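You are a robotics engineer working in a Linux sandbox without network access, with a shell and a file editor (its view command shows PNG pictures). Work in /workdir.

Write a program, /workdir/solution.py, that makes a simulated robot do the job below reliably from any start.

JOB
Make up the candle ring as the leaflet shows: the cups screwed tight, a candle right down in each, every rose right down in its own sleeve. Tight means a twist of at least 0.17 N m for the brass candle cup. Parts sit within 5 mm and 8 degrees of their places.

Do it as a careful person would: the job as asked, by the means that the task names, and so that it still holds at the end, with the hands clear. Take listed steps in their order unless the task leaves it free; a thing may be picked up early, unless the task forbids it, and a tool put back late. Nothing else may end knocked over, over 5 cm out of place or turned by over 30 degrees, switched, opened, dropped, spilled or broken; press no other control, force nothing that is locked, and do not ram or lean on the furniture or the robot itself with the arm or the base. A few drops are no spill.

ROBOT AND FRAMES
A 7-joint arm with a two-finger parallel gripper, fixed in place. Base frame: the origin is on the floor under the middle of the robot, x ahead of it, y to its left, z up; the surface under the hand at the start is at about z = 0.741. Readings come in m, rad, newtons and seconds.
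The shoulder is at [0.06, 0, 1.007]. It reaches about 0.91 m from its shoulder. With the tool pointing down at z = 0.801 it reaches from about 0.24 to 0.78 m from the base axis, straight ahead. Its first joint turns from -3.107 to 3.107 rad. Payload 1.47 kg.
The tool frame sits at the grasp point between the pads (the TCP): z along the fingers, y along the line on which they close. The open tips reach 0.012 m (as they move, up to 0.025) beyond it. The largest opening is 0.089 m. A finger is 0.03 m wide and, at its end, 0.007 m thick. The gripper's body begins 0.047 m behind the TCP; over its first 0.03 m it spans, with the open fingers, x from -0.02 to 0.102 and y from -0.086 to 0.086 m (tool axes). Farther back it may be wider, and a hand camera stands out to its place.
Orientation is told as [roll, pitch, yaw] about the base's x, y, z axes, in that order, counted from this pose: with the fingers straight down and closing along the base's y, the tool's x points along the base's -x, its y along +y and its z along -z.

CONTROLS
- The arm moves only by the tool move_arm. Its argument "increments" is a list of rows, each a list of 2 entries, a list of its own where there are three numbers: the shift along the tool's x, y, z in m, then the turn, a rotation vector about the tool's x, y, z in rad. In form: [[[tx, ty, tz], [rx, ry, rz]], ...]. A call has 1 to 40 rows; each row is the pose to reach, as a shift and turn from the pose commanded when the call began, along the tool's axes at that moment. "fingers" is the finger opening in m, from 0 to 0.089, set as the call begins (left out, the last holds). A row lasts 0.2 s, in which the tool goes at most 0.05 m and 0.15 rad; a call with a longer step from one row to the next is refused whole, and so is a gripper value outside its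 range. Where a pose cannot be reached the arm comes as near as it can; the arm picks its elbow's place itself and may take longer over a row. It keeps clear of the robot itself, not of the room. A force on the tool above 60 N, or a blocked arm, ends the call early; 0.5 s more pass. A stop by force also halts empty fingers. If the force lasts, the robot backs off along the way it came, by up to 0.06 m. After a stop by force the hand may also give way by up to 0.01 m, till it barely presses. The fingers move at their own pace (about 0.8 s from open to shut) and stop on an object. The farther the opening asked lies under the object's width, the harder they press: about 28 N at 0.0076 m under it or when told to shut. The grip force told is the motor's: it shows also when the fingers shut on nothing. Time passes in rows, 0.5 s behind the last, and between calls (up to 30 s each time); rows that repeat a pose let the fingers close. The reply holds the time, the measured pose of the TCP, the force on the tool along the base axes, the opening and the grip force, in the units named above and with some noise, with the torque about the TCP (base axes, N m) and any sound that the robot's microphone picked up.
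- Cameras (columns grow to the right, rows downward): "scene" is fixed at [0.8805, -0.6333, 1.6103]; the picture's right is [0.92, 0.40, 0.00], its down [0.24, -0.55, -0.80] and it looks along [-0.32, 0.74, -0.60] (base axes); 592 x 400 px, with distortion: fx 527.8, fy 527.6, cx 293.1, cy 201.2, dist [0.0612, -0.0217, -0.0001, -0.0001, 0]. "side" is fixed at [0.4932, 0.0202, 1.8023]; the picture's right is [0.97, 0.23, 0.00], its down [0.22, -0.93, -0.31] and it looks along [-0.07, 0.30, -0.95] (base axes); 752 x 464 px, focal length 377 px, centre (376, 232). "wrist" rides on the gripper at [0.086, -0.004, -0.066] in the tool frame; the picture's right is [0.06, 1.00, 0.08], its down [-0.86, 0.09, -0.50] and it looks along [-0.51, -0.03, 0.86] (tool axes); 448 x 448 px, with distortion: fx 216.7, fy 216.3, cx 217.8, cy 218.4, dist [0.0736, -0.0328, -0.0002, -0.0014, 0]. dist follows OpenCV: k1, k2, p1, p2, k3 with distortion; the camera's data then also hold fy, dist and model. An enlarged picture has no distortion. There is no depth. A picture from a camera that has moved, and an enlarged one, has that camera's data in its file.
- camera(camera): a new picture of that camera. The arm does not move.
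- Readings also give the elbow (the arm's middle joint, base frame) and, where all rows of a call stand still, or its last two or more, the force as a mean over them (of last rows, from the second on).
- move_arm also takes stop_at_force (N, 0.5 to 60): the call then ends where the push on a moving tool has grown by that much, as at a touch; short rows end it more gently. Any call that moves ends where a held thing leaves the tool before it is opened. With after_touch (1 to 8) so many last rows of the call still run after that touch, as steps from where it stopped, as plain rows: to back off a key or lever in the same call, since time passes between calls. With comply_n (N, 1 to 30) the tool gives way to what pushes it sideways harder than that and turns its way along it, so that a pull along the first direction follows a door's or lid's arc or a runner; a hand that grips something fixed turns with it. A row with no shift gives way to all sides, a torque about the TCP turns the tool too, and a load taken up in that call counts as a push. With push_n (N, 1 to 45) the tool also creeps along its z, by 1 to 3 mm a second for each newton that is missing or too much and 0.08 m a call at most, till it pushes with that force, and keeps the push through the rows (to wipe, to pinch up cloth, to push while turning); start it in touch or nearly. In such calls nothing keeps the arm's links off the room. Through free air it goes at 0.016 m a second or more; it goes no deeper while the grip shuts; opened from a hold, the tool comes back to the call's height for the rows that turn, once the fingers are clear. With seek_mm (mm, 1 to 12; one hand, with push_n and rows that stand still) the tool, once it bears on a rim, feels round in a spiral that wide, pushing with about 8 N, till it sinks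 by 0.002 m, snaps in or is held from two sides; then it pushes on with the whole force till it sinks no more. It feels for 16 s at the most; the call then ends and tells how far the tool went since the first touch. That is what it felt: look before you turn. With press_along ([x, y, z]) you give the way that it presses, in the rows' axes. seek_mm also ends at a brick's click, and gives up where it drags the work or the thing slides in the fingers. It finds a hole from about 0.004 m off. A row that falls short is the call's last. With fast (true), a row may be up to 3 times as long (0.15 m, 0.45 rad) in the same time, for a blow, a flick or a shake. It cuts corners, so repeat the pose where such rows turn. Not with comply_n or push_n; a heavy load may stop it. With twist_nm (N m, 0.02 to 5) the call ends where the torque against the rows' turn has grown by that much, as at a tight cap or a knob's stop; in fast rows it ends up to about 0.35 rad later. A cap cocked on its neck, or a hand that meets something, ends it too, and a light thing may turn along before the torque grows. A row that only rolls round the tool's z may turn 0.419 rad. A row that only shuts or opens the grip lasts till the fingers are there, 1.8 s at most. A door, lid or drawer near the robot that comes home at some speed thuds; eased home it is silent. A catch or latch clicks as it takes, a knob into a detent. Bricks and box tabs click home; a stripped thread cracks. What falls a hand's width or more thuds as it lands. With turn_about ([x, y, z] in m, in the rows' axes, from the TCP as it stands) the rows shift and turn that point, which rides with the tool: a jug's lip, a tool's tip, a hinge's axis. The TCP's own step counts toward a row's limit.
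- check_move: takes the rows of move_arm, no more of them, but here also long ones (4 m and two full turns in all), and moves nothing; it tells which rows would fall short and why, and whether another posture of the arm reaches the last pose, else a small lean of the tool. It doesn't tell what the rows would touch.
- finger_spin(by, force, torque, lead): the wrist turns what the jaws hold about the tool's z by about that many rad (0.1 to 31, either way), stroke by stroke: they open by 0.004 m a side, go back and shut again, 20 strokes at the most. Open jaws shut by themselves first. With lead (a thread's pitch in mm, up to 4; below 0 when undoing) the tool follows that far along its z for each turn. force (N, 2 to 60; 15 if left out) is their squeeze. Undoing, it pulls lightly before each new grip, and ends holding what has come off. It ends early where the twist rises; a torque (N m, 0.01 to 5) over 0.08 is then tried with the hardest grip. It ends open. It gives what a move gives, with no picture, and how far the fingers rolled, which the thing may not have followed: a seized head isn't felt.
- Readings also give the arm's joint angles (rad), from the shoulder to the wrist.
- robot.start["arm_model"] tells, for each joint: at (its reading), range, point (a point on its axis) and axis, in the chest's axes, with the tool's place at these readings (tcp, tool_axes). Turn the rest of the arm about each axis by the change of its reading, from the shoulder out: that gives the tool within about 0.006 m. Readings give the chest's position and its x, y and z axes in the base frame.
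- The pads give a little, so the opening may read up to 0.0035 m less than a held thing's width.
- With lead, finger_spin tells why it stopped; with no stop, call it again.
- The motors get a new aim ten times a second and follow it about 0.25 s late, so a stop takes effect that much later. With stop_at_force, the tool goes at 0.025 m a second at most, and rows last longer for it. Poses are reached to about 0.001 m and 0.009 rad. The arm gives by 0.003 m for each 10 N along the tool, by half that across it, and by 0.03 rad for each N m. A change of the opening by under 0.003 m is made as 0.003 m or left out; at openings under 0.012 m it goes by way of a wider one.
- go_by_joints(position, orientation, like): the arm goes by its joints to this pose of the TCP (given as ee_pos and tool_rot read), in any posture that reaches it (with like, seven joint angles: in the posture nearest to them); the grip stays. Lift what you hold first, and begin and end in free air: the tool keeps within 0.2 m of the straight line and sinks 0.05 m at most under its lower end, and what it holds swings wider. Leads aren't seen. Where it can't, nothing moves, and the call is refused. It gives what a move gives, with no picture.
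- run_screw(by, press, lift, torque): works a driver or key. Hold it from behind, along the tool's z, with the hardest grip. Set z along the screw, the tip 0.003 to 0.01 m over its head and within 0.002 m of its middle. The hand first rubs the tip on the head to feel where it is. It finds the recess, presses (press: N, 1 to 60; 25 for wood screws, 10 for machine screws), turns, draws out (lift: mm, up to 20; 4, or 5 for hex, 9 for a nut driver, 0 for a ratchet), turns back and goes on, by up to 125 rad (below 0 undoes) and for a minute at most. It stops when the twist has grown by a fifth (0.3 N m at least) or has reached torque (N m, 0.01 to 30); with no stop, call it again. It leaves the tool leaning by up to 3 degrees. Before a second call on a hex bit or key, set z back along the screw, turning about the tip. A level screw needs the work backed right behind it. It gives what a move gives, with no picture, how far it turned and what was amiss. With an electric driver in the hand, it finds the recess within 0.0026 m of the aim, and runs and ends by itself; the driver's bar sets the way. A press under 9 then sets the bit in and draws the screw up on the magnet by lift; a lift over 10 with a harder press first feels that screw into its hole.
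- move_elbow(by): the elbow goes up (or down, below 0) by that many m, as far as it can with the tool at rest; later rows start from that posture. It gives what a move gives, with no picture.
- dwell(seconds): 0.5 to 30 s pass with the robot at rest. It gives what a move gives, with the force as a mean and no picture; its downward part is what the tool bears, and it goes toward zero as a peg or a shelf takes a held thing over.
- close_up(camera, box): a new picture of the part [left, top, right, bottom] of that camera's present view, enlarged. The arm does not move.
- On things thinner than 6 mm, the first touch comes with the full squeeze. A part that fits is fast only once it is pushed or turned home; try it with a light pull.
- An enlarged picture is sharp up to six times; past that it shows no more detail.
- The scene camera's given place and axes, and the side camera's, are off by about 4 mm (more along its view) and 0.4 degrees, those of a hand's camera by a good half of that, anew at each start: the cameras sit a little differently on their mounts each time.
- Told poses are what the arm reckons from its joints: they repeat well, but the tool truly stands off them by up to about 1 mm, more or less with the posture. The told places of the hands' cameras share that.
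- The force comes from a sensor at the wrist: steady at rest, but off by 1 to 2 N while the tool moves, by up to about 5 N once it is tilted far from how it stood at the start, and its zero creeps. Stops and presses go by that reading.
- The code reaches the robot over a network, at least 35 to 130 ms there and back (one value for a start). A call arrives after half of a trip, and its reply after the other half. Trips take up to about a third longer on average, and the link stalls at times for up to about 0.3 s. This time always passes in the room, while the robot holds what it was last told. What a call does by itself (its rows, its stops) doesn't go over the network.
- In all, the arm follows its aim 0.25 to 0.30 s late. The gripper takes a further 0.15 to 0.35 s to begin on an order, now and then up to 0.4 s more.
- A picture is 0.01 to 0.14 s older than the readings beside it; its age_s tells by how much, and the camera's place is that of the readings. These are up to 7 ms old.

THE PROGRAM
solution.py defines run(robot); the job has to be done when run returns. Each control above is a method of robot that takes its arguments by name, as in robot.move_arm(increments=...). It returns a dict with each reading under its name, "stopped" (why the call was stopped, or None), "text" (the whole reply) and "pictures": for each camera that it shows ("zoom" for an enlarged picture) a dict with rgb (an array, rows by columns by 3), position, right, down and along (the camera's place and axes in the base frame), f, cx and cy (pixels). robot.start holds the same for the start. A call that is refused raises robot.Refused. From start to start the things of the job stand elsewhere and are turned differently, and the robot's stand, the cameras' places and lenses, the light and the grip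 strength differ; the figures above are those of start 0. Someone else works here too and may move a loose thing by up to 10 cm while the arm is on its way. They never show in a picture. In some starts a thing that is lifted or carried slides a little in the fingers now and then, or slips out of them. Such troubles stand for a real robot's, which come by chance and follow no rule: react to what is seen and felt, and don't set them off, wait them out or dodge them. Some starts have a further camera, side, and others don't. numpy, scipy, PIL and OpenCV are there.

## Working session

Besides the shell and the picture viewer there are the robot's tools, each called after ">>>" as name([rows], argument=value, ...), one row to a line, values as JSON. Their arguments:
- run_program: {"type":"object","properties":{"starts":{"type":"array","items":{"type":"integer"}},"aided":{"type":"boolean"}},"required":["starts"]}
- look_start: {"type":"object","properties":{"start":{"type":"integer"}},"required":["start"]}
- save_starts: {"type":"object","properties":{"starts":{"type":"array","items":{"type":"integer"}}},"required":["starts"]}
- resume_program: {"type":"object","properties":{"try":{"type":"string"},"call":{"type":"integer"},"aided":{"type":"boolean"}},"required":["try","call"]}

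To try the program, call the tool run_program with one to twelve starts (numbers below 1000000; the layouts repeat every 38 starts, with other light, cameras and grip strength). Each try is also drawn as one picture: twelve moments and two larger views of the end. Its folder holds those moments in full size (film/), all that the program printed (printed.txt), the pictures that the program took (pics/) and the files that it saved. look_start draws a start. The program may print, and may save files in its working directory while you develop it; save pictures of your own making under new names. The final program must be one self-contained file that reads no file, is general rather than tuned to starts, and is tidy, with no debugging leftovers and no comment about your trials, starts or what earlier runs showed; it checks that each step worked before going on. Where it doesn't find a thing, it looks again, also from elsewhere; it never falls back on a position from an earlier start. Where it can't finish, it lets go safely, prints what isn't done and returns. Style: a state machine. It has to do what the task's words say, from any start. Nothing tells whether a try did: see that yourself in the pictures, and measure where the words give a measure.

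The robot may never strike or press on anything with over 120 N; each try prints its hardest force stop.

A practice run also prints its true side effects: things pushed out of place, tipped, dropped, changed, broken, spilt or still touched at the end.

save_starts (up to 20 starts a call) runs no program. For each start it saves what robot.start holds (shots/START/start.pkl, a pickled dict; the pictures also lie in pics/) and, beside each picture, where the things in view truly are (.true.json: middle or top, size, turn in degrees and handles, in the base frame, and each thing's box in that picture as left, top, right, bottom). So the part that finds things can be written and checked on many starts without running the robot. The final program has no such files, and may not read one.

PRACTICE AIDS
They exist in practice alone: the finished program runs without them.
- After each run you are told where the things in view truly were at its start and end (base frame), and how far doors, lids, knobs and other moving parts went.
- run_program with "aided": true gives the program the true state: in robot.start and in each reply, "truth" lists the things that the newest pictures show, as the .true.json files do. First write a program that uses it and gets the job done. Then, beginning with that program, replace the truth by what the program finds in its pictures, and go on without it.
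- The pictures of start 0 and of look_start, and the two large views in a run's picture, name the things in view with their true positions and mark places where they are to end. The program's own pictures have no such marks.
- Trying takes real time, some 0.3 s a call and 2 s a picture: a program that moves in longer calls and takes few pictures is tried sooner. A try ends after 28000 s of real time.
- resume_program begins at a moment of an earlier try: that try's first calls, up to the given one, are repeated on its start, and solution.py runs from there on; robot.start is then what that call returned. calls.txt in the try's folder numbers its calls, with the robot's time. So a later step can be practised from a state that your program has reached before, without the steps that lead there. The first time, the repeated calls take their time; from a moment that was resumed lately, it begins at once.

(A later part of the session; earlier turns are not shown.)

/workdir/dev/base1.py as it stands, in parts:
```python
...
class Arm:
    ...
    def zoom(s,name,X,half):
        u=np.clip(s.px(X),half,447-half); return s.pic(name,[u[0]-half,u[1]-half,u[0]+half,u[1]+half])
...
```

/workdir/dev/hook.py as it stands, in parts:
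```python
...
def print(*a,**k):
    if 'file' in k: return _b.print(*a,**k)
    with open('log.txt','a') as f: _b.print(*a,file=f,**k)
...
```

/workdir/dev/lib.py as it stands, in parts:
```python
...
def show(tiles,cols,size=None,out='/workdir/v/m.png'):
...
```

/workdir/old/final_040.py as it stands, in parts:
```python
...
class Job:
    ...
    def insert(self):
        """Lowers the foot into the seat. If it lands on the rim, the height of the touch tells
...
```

View /workdir/v/m.png

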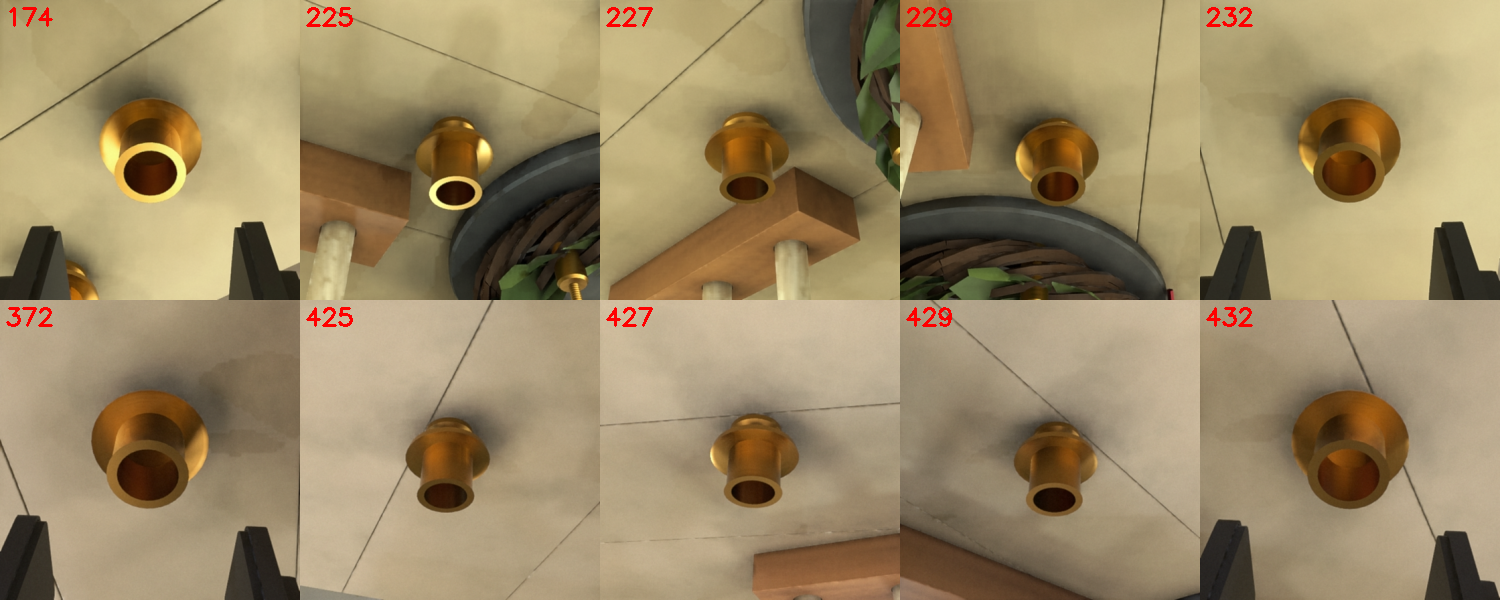

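>>> run_program(starts=[68,69,70,71,73,74,76,77,79,80,85,88])

```text
start 68: the program ran to its end; ended at 1725 s after 1048 calls; force stops 0; side effects: none; picture: runs/041_start68/film.png
truly, at the start (base frame, m): vine candle ring middle [0.574, 0.127, 0.748], turned -79.0 degrees; cream taper candle middle [0.644, -0.085, 0.781], turned -152.0 degrees; cream taper candle middle [0.683, -0.141, 0.781], turned -146.0 degrees; cream taper candle middle [0.723, -0.196, 0.781], turned -141.0 degrees; pink rose pick middle [0.317, 0.349, 0.744], turned -165.0 degrees; yellow rose pick middle [0.404, 0.027, 0.729], turned 3.0 degrees; purple rose pick middle [0.541, 0.476, 0.729], turned 122.0 degrees; purple rose pick middle [0.322, 0.437, 0.729], turned 152.0 degrees; yellow rose pick middle [0.579, 0.366, 0.729], turned 70.0 degrees; pink rose pick middle [0.478, 0.613, 0.729], turned 177.0 degrees; brass candle cup middle [0.52, -0.057, 0.73], turned -92.0 degrees; brass candle cup middle [0.508, -0.178, 0.73], turned -109.0 degrees; brass candle cup middle [0.582, -0.17, 0.73], turned 139.0 degrees
truly, at the end (base frame, m): vine candle ring middle [0.574, 0.127, 0.748], turned -79.0 degrees; cream taper candle middle [0.544, 0.037, 0.844], turned -137.0 degrees; cream taper candle middle [0.669, 0.145, 0.844], turned -116.0 degrees; cream taper candle middle [0.513, 0.2, 0.844], turned -100.0 degrees; pink rose pick middle [0.634, 0.201, 0.794], turned -179.0 degrees; yellow rose pick middle [0.609, 0.039, 0.794], turned 130.0 degrees; purple rose pick middle [0.492, 0.079, 0.794], turned 29.0 degrees; purple rose pick middle [0.48, 0.141, 0.794], turned 3.0 degrees; yellow rose pick middle [0.573, 0.222, 0.794], turned 0.0 degrees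; pink rose pick middle [0.657, 0.08, 0.794], turned 150.0 degrees; brass candle cup middle [0.544, 0.037, 0.787], turned -9.0 degrees; brass candle cup middle [0.669, 0.145, 0.787], turned -14.0 degrees; brass candle cup middle [0.513, 0.199, 0.787], turned -107.0 degrees; candle block middle [0.683, -0.141, 0.726], turned -54.0 degrees
A cup is tight at 0.37 N m.
A cup is tight at 0.38 N m.
A cup is tight at 0.36 N m.
pick: the pink rose is no longer where it was
The candle ring is made up.

start 69: the program ran to its end; ended at 1446 s after 976 calls; force stops 0; side effects: none; picture: runs/041_start69/film.png
truly, at the start (base frame, m): vine candle ring middle [0.399, -0.097, 0.726], turned -2.0 degrees; cream taper candle middle [0.48, -0.318, 0.761], turned 14.0 degrees; cream taper candle middle [0.53, -0.367, 0.761], turned 144.0 degrees; cream taper candle middle [0.58, -0.416, 0.761], turned -122.0 degrees; pink rose pick middle [0.401, 0.392, 0.707], turned -132.0 degrees; purple rose pick middle [0.275, 0.212, 0.707], turned 61.0 degrees; yellow rose pick middle [0.307, 0.368, 0.707], turned -154.0 degrees; yellow rose pick middle [0.496, 0.111, 0.707], turned 175.0 degrees; purple rose pick middle [0.555, 0.108, 0.707], turned 147.0 degrees; pink rose pick middle [0.506, 0.33, 0.707], turned -19.0 degrees; brass candle cup middle [0.348, -0.297, 0.708], turned -80.0 degrees; brass candle cup middle [0.283, -0.254, 0.708], turned -108.0 degrees; brass candle cup middle [0.393, -0.434, 0.708], turned -165.0 degrees; chalk paint bottle middle [0.625, -0.317, 0.734], turned -30.0 degrees; candle block middle [0.53, -0.367, 0.704], turned -45.0 degrees; candle ring leaflet middle [0.749, -0.018, 0.821], turned -80.0 degrees
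truly, at the end (base frame, m): vine candle ring middle [0.399, -0.097, 0.726], turned -2.0 degrees; cream taper candle middle [0.482, -0.148, 0.825], turned 28.0 degrees; cream taper candle middle [0.403, 0.002, 0.825], turned -171.0 degrees; cream taper candle middle [0.313, -0.141, 0.825], turned -107.0 degrees; pink rose pick middle [0.464, -0.024, 0.774], turned -60.0 degrees; purple rose pick middle [0.495, -0.082, 0.774], turned -164.0 degrees; yellow rose pick middle [0.429, -0.188, 0.774], turned -90.0 degrees; yellow rose pick middle [0.361, -0.186, 0.774], turned 103.0 degrees; purple rose pick middle [0.302, -0.074, 0.774], turned 167.0 degrees; pink rose pick middle [0.339, -0.018, 0.774], turned -46.0 degrees; brass candle cup middle [0.482, -0.148, 0.766], turned 61.0 degrees; brass candle cup middle [0.403, 0.002, 0.766], turned 48.0 degrees; brass candle cup middle [0.312, -0.141, 0.766], turned -23.0 degrees; candle ring leaflet middle [0.749, -0.018, 0.821], turned -80.0 degrees; chalk paint bottle middle [0.625, -0.317, 0.734], turned -30.0 degrees; candle block middle [0.53, -0.367, 0.704], turned -45.0 degrees
A cup is tight at 0.31 N m.
A cup is tight at 0.30 N m.
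A cup is tight at 0.35 N m.
The candle ring is made up.

start 70: the program ran to its end; ended at 1069 s after 673 calls; force stops 0; side effects: none; picture: runs/041_start70/film.png
truly, at the start (base frame, m): vine candle ring middle [0.483, 0.222, 0.711], turned -62.0 degrees; cream taper candle middle [0.615, 0.03, 0.741], turned 62.0 degrees; cream taper candle middle [0.682, 0.003, 0.741], turned 48.0 degrees; cream taper candle middle [0.749, -0.024, 0.741], turned 160.0 degrees; pink rose pick middle [0.228, 0.652, 0.708], turned 89.0 degrees; yellow rose pick middle [0.325, 0.106, 0.708], turned -11.0 degrees; purple rose pick middle [0.143, 0.442, 0.708], turned 60.0 degrees; purple rose pick middle [0.204, 0.354, 0.708], turned 150.0 degrees; yellow rose pick middle [0.426, 0.444, 0.708], turned 67.0 degrees; pink rose pick middle [0.293, 0.343, 0.708], turned -154.0 degrees; brass candle cup middle [0.447, -0.013, 0.695], turned -21.0 degrees; brass candle cup middle [0.503, -0.097, 0.695], turned -118.0 degrees; brass candle cup middle [0.589, -0.164, 0.695], turned -20.0 degrees; rose pick block middle [0.261, 0.468, 0.69], turned 123.0 degrees
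truly, at the end (base frame, m): vine candle ring middle [0.483, 0.222, 0.711], turned -62.0 degrees; cream taper candle middle [0.48, 0.122, 0.797], turned 77.0 degrees; cream taper candle middle [0.574, 0.27, 0.797], turned 78.0 degrees; cream taper candle middle [0.4, 0.277, 0.797], turned -154.0 degrees; pink rose pick middle [0.523, 0.316, 0.752], turned 59.0 degrees; yellow rose pick middle [0.547, 0.142, 0.752], turned -86.0 degrees; purple rose pick middle [0.384, 0.209, 0.752], turned 150.0 degrees; purple rose pick middle [0.416, 0.147, 0.752], turned 105.0 degrees; yellow rose pick middle [0.455, 0.319, 0.752], turned 67.0 degrees; pink rose pick middle [0.582, 0.202, 0.752], turned 161.0 degrees; brass candle cup middle [0.574, 0.269, 0.746], turned 135.0 degrees; brass candle cup middle [0.399, 0.277, 0.746], turned 54.0 degrees; brass candle cup middle [0.48, 0.122, 0.746], turned 136.0 degrees; candle block middle [0.682, 0.003, 0.691], turned -22.0 degrees
A cup is tight at 0.37 N m.
A cup is tight at 0.35 N m.
A cup is tight at 0.46 N m.
The candle ring is made up.

start 71: the program ran to its end; ended at 1065 s after 693 calls; force stops 0; side effects: none; picture: runs/041_start71/film.png
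truly, at the start (base frame, m): vine candle ring middle [0.466, 0.252, 0.799], turned -71.0 degrees; cream taper candle middle [0.686, 0.041, 0.833], turned 80.0 degrees; cream taper candle middle [0.704, -0.036, 0.833], turned -163.0 degrees; cream taper candle middle [0.722, -0.113, 0.833], turned 65.0 degrees; pink rose pick middle [0.457, 0.54, 0.796], turned -33.0 degrees; yellow rose pick middle [0.236, 0.661, 0.796], turned 70.0 degrees; purple rose pick middle [0.145, 0.539, 0.796], turned -24.0 degrees; purple rose pick middle [0.326, 0.549, 0.796], turned -80.0 degrees; yellow rose pick middle [0.197, 0.329, 0.796], turned 20.0 degrees; pink rose pick middle [0.147, 0.409, 0.796], turned 52.0 degrees; brass candle cup middle [0.48, 0.007, 0.781], turned -125.0 degrees; brass candle cup middle [0.563, -0.04, 0.781], turned 143.0 degrees; brass candle cup middle [0.64, -0.22, 0.781], turned -53.0 degrees; rose pick block middle [0.275, 0.468, 0.776], turned -48.0 degrees
truly, at the end (base frame, m): vine candle ring middle [0.466, 0.25, 0.799], turned -71.0 degrees; cream taper candle middle [0.447, 0.142, 0.896], turned 94.0 degrees; cream taper candle middle [0.572, 0.287, 0.896], turned -132.0 degrees; cream taper candle middle [0.384, 0.324, 0.896], turned 124.0 degrees; pink rose pick middle [0.524, 0.346, 0.846], turned -48.0 degrees; yellow rose pick middle [0.451, 0.36, 0.846], turned 99.0 degrees; purple rose pick middle [0.38, 0.181, 0.846], turned 81.0 degrees; purple rose pick middle [0.357, 0.254, 0.846], turned -21.0 degrees; yellow rose pick middle [0.522, 0.153, 0.846], turned -85.0 degrees; pink rose pick middle [0.571, 0.211, 0.846], turned -68.0 degrees; brass candle cup middle [0.572, 0.287, 0.838], turned -38.0 degrees; brass candle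 cup middle [0.384, 0.323, 0.838], turned -114.0 degrees; brass candle cup middle [0.446, 0.142, 0.838], turned 49.0 degrees; rose pick block middle [0.275, 0.468, 0.776], turned -48.0 degrees
A cup is tight at 0.32 N m.
A cup is tight at 0.39 N m.
A cup is tight at 0.38 N m.
The candle ring is made up.

start 73: the program ran to its end; ended at 1253 s after 776 calls; force stops 0; side effects: none; picture: runs/041_start73/film.png
truly, at the start (base frame, m): vine candle ring middle [0.479, 0.295, 0.718], turned -57.0 degrees; cream taper candle middle [0.657, 0.165, 0.752], turned 134.0 degrees; cream taper candle middle [0.72, 0.123, 0.752], turned 175.0 degrees; cream taper candle middle [0.782, 0.081, 0.752], turned -34.0 degrees; pink rose pick middle [0.358, 0.488, 0.711], turned 114.0 degrees; purple rose pick middle [0.242, 0.358, 0.694], turned 105.0 degrees; yellow rose pick middle [0.182, 0.374, 0.701], turned -165.0 degrees; yellow rose pick middle [0.121, 0.462, 0.701], turned -36.0 degrees; purple rose pick middle [0.286, 0.661, 0.701], turned 30.0 degrees; pink rose pick middle [0.162, 0.623, 0.701], turned 171.0 degrees; brass candle cup middle [0.484, 0.086, 0.7], turned -27.0 degrees; brass candle cup middle [0.632, 0.09, 0.7], turned -125.0 degrees; brass candle cup middle [0.51, 0.031, 0.7], turned 58.0 degrees; candle ring leaflet middle [0.641, 0.538, 0.818], turned -53.0 degrees; candle block middle [0.72, 0.123, 0.696], turned -34.0 degrees; chalk paint bottle middle [0.814, 0.223, 0.727], turned -10.0 degrees
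truly, at the end (base frame, m): vine candle ring middle [0.479, 0.295, 0.718], turned -57.0 degrees; cream taper candle middle [0.486, 0.191, 0.815], turned 149.0 degrees; cream taper candle middle [0.569, 0.353, 0.815], turned -154.0 degrees; cream taper candle middle [0.387, 0.344, 0.815], turned -125.0 degrees; pink rose pick middle [0.584, 0.283, 0.765], turned -136.0 degrees; purple rose pick middle [0.55, 0.219, 0.765], turned -46.0 degrees; yellow rose pick middle [0.378, 0.272, 0.765], turned -3.0 degrees; yellow rose pick middle [0.417, 0.213, 0.765], turned 44.0 degrees; purple rose pick middle [0.441, 0.392, 0.765], turned 45.0 degrees; pink rose pick middle [0.512, 0.395, 0.765], turned 105.0 degrees; brass candle cup middle [0.485, 0.191, 0.757], turned -117.0 degrees; brass candle cup middle [0.387, 0.344, 0.757], turned 161.0 degrees; brass candle cup middle [0.568, 0.352, 0.757], turned -16.0 degrees; candle block middle [0.72, 0.123, 0.696], turned -34.0 degrees
A cup is tight at 0.29 N m.
A cup is tight at 0.39 N m.
A cup is tight at 0.43 N m.
The candle ring is made up.

start 74: the program ran to its end; ended at 1297 s after 849 calls; force stops 0; side effects: none; picture: runs/041_start74/film.png
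truly, at the start (base frame, m): vine candle ring middle [0.485, -0.15, 0.78], turned -18.0 degrees; cream taper candle middle [0.545, -0.434, 0.815], turned -65.0 degrees; cream taper candle middle [0.504, -0.493, 0.815], turned -143.0 degrees; cream taper candle middle [0.464, -0.552, 0.815], turned 3.0 degrees; pink rose pick middle [0.316, 0.312, 0.759], turned -135.0 degrees; purple rose pick middle [0.261, 0.189, 0.776], turned 160.0 degrees; yellow rose pick middle [0.628, 0.209, 0.759], turned -10.0 degrees; yellow rose pick middle [0.485, 0.297, 0.759], turned -126.0 degrees; purple rose pick middle [0.286, -0.013, 0.759], turned -147.0 degrees; pink rose pick middle [0.64, 0.018, 0.759], turned 105.0 degrees; brass candle cup middle [0.428, -0.333, 0.76], turned -71.0 degrees; brass candle cup middle [0.3, -0.421, 0.76], turned 45.0 degrees; brass candle cup middle [0.36, -0.56, 0.76], turned -140.0 degrees; candle block middle [0.504, -0.493, 0.756], turned -125.0 degrees
truly, at the end (base frame, m): vine candle ring middle [0.485, -0.15, 0.78], turned -19.0 degrees; cream taper candle middle [0.552, -0.225, 0.881], turned -50.0 degrees; cream taper candle middle [0.518, -0.054, 0.881], turned -99.0 degrees; cream taper candle middle [0.387, -0.17, 0.881], turned 32.0 degrees; pink rose pick middle [0.571, -0.098, 0.828], turned 0.0 degrees; purple rose pick middle [0.397, -0.101, 0.828], turned 49.0 degrees; yellow rose pick middle [0.487, -0.25, 0.828], turned -75.0 degrees; yellow rose pick middle [0.423, -0.228, 0.828], turned 120.0 degrees; purple rose pick middle [0.586, -0.164, 0.828], turned 104.0 degrees; pink rose pick middle [0.449, -0.055, 0.828], turned -68.0 degrees; brass candle cup middle [0.552, -0.225, 0.82], turned 127.0 degrees; brass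 candle cup middle [0.518, -0.054, 0.82], turned -71.0 degrees; brass candle cup middle [0.387, -0.169, 0.82], turned 74.0 degrees; candle ring leaflet middle [0.784, -0.199, 0.874], turned -96.0 degrees; candle block middle [0.504, -0.493, 0.756], turned -125.0 degrees; boxwood topiary middle [0.604, -0.598, 0.807], turned -123.0 degrees
A cup is tight at 0.34 N m.
A cup is tight at 0.49 N m.
A cup is tight at 0.51 N m.
The candle ring is made up.

start 76: the program ran to its end; ended at 1517 s after 919 calls; force stops 0; side effects: none; picture: runs/041_start76/film.png
truly, at the start (base frame, m): 
truly, at the end (base frame, m): 
A cup is tight at 0.35 N m.
A cup is tight at 0.33 N m.
A cup is tight at 0.32 N m.
The candle ring is made up.

start 77: the program ran to its end; ended at 1129 s after 732 calls; force stops 0; side effects: none; picture: runs/041_start77/film.png
truly, at the start (base frame, m): vine candle ring middle [0.474, 0.271, 0.837], turned -49.0 degrees; cream taper candle middle [0.684, 0.181, 0.87], turned 0.0 degrees; cream taper candle middle [0.721, 0.104, 0.87], turned 41.0 degrees; cream taper candle middle [0.757, 0.027, 0.87], turned -130.0 degrees; pink rose pick middle [0.046, 0.453, 0.834], turned 139.0 degrees; yellow rose pick middle [0.164, 0.366, 0.834], turned -12.0 degrees; purple rose pick middle [0.322, 0.632, 0.834], turned -162.0 degrees; purple rose pick middle [0.106, 0.544, 0.834], turned 147.0 degrees; yellow rose pick middle [0.206, 0.262, 0.834], turned -139.0 degrees; pink rose pick middle [0.276, 0.524, 0.834], turned -48.0 degrees; brass candle cup middle [0.444, 0.031, 0.819], turned -83.0 degrees; brass candle cup middle [0.55, 0.005, 0.819], turned 127.0 degrees; brass candle cup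 middle [0.653, -0.093, 0.819], turned 66.0 degrees; candle block middle [0.721, 0.104, 0.815], turned -64.0 degrees
truly, at the end (base frame, m): vine candle ring middle [0.474, 0.27, 0.837], turned -49.0 degrees; cream taper candle middle [0.498, 0.154, 0.931], turned 0.0 degrees; cream taper candle middle [0.567, 0.349, 0.931], turned 71.0 degrees; cream taper candle middle [0.363, 0.311, 0.931], turned 154.0 degrees; pink rose pick middle [0.595, 0.271, 0.882], turned 3.0 degrees; yellow rose pick middle [0.414, 0.374, 0.882], turned 78.0 degrees; purple rose pick middle [0.417, 0.168, 0.882], turned 62.0 degrees; purple rose pick middle [0.364, 0.229, 0.882], turned 87.0 degrees; yellow rose pick middle [0.568, 0.196, 0.882], turned 52.0 degrees; pink rose pick middle [0.495, 0.389, 0.882], turned -93.0 degrees; brass candle cup middle [0.566, 0.349, 0.875], turned -20.0 degrees; brass candle cup middle [0.498, 0.154, 0.875], turned 175.0 degrees; brass candle cup middle [0.363, 0.311, 0.875], turned 158.0 degrees; candle block middle [0.721, 0.104, 0.815], turned -64.0 degrees
A cup is tight at 0.31 N m.
A cup is tight at 0.34 N m.
A cup is tight at 0.44 N m.
choose: no loose yellow rose was found
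The candle ring is made up.

start 79: the program ran to its end; ended at 1260 s after 817 calls; force stops 0; side effects: none; picture: runs/041_start79/film.png
truly, at the start (base frame, m): vine candle ring middle [0.457, -0.159, 0.748], turned 74.0 degrees; cream taper candle middle [0.481, -0.377, 0.78], turned -130.0 degrees; cream taper candle middle [0.454, -0.443, 0.78], turned -86.0 degrees; cream taper candle middle [0.427, -0.509, 0.78], turned 62.0 degrees; pink rose pick middle [0.293, 0.152, 0.732], turned 179.0 degrees; purple rose pick middle [0.369, 0.248, 0.732], turned -50.0 degrees; yellow rose pick middle [0.632, 0.144, 0.732], turned 37.0 degrees; yellow rose pick middle [0.31, 0.241, 0.732], turned -113.0 degrees; purple rose pick middle [0.609, 0.047, 0.732], turned -158.0 degrees; pink rose pick middle [0.312, 0.059, 0.732], turned 90.0 degrees; brass candle cup middle [0.375, -0.38, 0.731], turned -91.0 degrees; brass candle cup middle [0.336, -0.442, 0.731], turned -60.0 degrees; brass candle cup middle [0.347, -0.611, 0.731], turned 42.0 degrees; candle block middle [0.454, -0.443, 0.727], turned -113.0 degrees
truly, at the end (base frame, m): vine candle ring middle [0.458, -0.16, 0.748], turned 74.0 degrees; cream taper candle middle [0.528, -0.091, 0.839], turned -100.0 degrees; cream taper candle middle [0.361, -0.134, 0.839], turned -54.0 degrees; cream taper candle middle [0.481, -0.257, 0.839], turned 92.0 degrees; pink rose pick middle [0.4, -0.079, 0.792], turned -29.0 degrees; purple rose pick middle [0.415, -0.25, 0.792], turned -127.0 degrees; yellow rose pick middle [0.555, -0.153, 0.792], turned -45.0 degrees; yellow rose pick middle [0.538, -0.218, 0.792], turned 135.0 degrees; purple rose pick middle [0.465, -0.06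, 0.792], turned -30.0 degrees; pink rose pick middle [0.366, -0.202, 0.792], turned 165.0 degrees; brass candle cup middle [0.528, -0.09, 0.785], turned 123.0 degrees; brass candle cup middle [0.361, -0.133, 0.785], turned 146.0 degrees; brass candle cup middle [0.481, -0.256, 0.785], turned -118.0 degrees; rose pick block middle [0.438, 0.14, 0.726], turned -94.0 degrees
A cup is tight at 0.50 N m.
A cup is tight at 0.29 N m.
A cup is tight at 0.34 N m.
insert: the yellow rose passed beside its sleeve
The candle ring is made up.

start 80: the program ran to its end; ended at 1164 s after 725 calls; force stops 0; side effects: none; picture: runs/041_start80/film.png
truly, at the start (base frame, m): vine candle ring middle [0.437, -0.036, 0.781], turned -103.0 degrees; cream taper candle middle [0.488, -0.226, 0.819], turned 105.0 degrees; cream taper candle middle [0.506, -0.298, 0.819], turned -105.0 degrees; cream taper candle middle [0.523, -0.371, 0.819], turned -106.0 degrees; pink rose pick middle [0.305, 0.273, 0.758], turned 36.0 degrees; yellow rose pick middle [0.285, 0.325, 0.758], turned -91.0 degrees; purple rose pick middle [0.416, 0.428, 0.758], turned -140.0 degrees; purple rose pick middle [0.532, 0.155, 0.758], turned -111.0 degrees; yellow rose pick middle [0.253, 0.156, 0.758], turned 50.0 degrees; pink rose pick middle [0.477, 0.356, 0.777], turned 173.0 degrees; brass candle cup middle [0.328, -0.198, 0.76], turned 40.0 degrees; brass candle cup middle [0.399, -0.332, 0.76], turned -87.0 degrees; brass candle cup middle [0.228, -0.365, 0.76], turned 77.0 degrees; rose pick block middle [0.41, 0.251, 0.754], turned -96.0 degrees; terracotta pot middle [0.634, 0.273, 0.785], turned 7.0 degrees
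truly, at the end (base frame, m): vine candle ring middle [0.435, -0.035, 0.781], turned -103.0 degrees; cream taper candle middle [0.365, -0.112, 0.892], turned 120.0 degrees; cream taper candle middle [0.539, -0.059, 0.892], turned -75.0 degrees; cream taper candle middle [0.406, 0.065, 0.892], turned -71.0 degrees; pink rose pick middle [0.53, 0.013, 0.834], turned 152.0 degrees; yellow rose pick middle [0.43, -0.139, 0.834], turned -180.0 degrees; purple rose pick middle [0.332, -0.048, 0.834], turned -60.0 degrees; purple rose pick middle [0.347, 0.021, 0.834], turned -30.0 degrees; yellow rose pick middle [0.478, 0.06, 0.834], turned 60.0 degrees; pink rose pick middle [0.5, -0.119, 0.834], turned 133.0 degrees; brass candle cup middle [0.538, -0.059, 0.825], turned 63.0 degrees; brass candle cup middle [0.364, -0.112, 0.825], turned -60.0 degrees; brass candle cup middle [0.406, 0.065, 0.825], turned 149.0 degrees; candle ring leaflet middle [0.75, -0.135, 0.882], turned -99.0 degrees; terracotta pot middle [0.634, 0.273, 0.785], turned 7.0 degrees; rose pick block middle [0.41, 0.251, 0.754], turned -96.0 degrees
A cup is tight at 0.33 N m.
A cup is tight at 0.31 N m.
A cup is tight at 0.31 N m.
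The candle ring is made up.

start 85: the program ran to its end; ended at 1695 s after 1113 calls; force stops 0; side effects: none; picture: runs/041_start85/film.png
truly, at the start (base frame, m): vine candle ring middle [0.527, 0.04, 0.776], turned 93.0 degrees; cream taper candle middle [0.712, -0.152, 0.808], turned 155.0 degrees; cream taper candle middle [0.696, -0.225, 0.808], turned 117.0 degrees; cream taper candle middle [0.68, -0.298, 0.808], turned -80.0 degrees; pink rose pick middle [0.362, 0.274, 0.773], turned -5.0 degrees; yellow rose pick middle [0.632, 0.437, 0.773], turned 158.0 degrees; purple rose pick middle [0.35, 0.486, 0.773], turned -179.0 degrees; purple rose pick middle [0.354, 0.39, 0.773], turned 161.0 degrees; yellow rose pick middle [0.421, 0.26, 0.779], turned 168.0 degrees; pink rose pick middle [0.593, 0.259, 0.773], turned 40.0 degrees; brass candle cup middle [0.469, -0.162, 0.759], turned 61.0 degrees; brass candle cup middle [0.451, -0.236, 0.759], turned 47.0 degrees; brass candle cup middle [0.6, -0.499, 0.759], turned -18.0 degrees; rose pick block middle [0.472, 0.333, 0.755], turned -95.0 degrees
truly, at the end (base frame, m): vine candle ring middle [0.526, 0.039, 0.776], turned 93.0 degrees; cream taper candle middle [0.572, 0.133, 0.867], turned -174.0 degrees; cream taper candle middle [0.42, 0.034, 0.867], turned 147.0 degrees; cream taper candle middle [0.582, -0.048, 0.867], turned -64.0 degrees; pink rose pick middle [0.449, -0.032, 0.82], turned -80.0 degrees; yellow rose pick middle [0.513, -0.065, 0.82], turned -22.0 degrees; purple rose pick middle [0.625, 0.009, 0.82], turned 106.0 degrees; purple rose pick middle [0.621, 0.08, 0.82], turned -124.0 degrees; yellow rose pick middle [0.502, 0.141, 0.82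], turned 153.0 degrees; pink rose pick middle [0.44, 0.102, 0.82], turned 115.0 degrees; brass candle cup middle [0.572, 0.132, 0.813], turned -154.0 degrees; brass candle cup middle [0.42, 0.033, 0.813], turned -168.0 degrees; brass candle cup middle [0.582, -0.049, 0.813], turned -140.0 degrees; candle ring leaflet middle [0.873, -0.001, 0.87], turned -76.0 degrees; candle block middle [0.696, -0.225, 0.756], turned -102.0 degrees
A cup is tight at 0.47 N m.
A cup is tight at 0.39 N m.
pick: the fingers did not shut on the cup
pick: the fingers did not shut on the cup
pick: the fingers did not shut on the cup
pick: the fingers did not shut on the cup
pick: the fingers did not shut on the cup
pick: the fingers did not shut on the cup
pick: the fingers did not shut on the cup
A cup is tight at 0.46 N m.
The candle ring is made up.

start 88: the program ran to its end; ended at 1078 s after 705 calls; force stops 0; side effects: none; picture: runs/041_start88/film.png
truly, at the start (base frame, m): vine candle ring middle [0.42, -0.172, 0.737], turned -103.0 degrees; cream taper candle middle [0.404, -0.394, 0.77], turned -131.0 degrees; cream taper candle middle [0.393, -0.474, 0.77], turned 21.0 degrees; cream taper candle middle [0.381, -0.554, 0.77], turned -64.0 degrees; pink rose pick middle [0.325, 0.147, 0.733], turned -130.0 degrees; purple rose pick middle [0.254, 0.001, 0.733], turned 163.0 degrees; yellow rose pick middle [0.619, 0.05, 0.733], turned 46.0 degrees; yellow rose pick middle [0.232, -0.15, 0.733], turned -60.0 degrees; purple rose pick middle [0.362, 0.258, 0.733], turned 132.0 degrees; pink rose pick middle [0.46, 0.292, 0.733], turned 131.0 degrees; brass candle cup middle [0.29, -0.377, 0.719], turned 83.0 degrees; brass candle cup middle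 [0.254, -0.429, 0.719], turned 94.0 degrees; brass candle cup middle [0.252, -0.515, 0.719], turned 61.0 degrees; rose pick block middle [0.439, 0.117, 0.714], turned -103.0 degrees; terracotta pot middle [0.621, 0.197, 0.746], turned -40.0 degrees; candle ring leaflet middle [0.75, -0.211, 0.834], turned -110.0 degrees
truly, at the end (base frame, m): vine candle ring middle [0.419, -0.172, 0.737], turned -103.0 degrees; cream taper candle middle [0.344, -0.256, 0.832], turned -133.0 degrees; cream taper candle middle [0.532, -0.198, 0.832], turned 51.0 degrees; cream taper candle middle [0.388, -0.064, 0.832], turned -28.0 degrees; pink rose pick middle [0.49, -0.263, 0.782], turned 110.0 degrees; purple rose pick middle [0.415, -0.286, 0.782], turned 58.0 degrees; yellow rose pick middle [0.308, -0.186, 0.783], turned -54.0 degrees; yellow rose pick middle [0.326, -0.11, 0.782], turned -30.0 degrees; purple rose pick middle [0.465, -0.066, 0.783], turned -75.0 degrees; pink rose pick middle [0.522, -0.121, 0.782], turned 71.0 degrees; brass candle cup middle [0.344, -0.255, 0.775], turned 64.0 degrees; brass candle cup middle [0.532, -0.197, 0.775], turned 106.0 degrees; brass candle cup middle [0.387, -0.064, 0.775], turned 88.0 degrees; tumbler middle [0.55, -0.502, 0.746], turned 177.0 degrees; candle block middle [0.393, -0.474, 0.715], turned -98.0 degrees; candle ring leaflet middle [0.75, -0.211, 0.834], turned -110.0 degrees
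A cup is tight at 0.43 N m.
A cup is tight at 0.41 N m.
A cup is tight at 0.42 N m.
The candle ring is made up.
```

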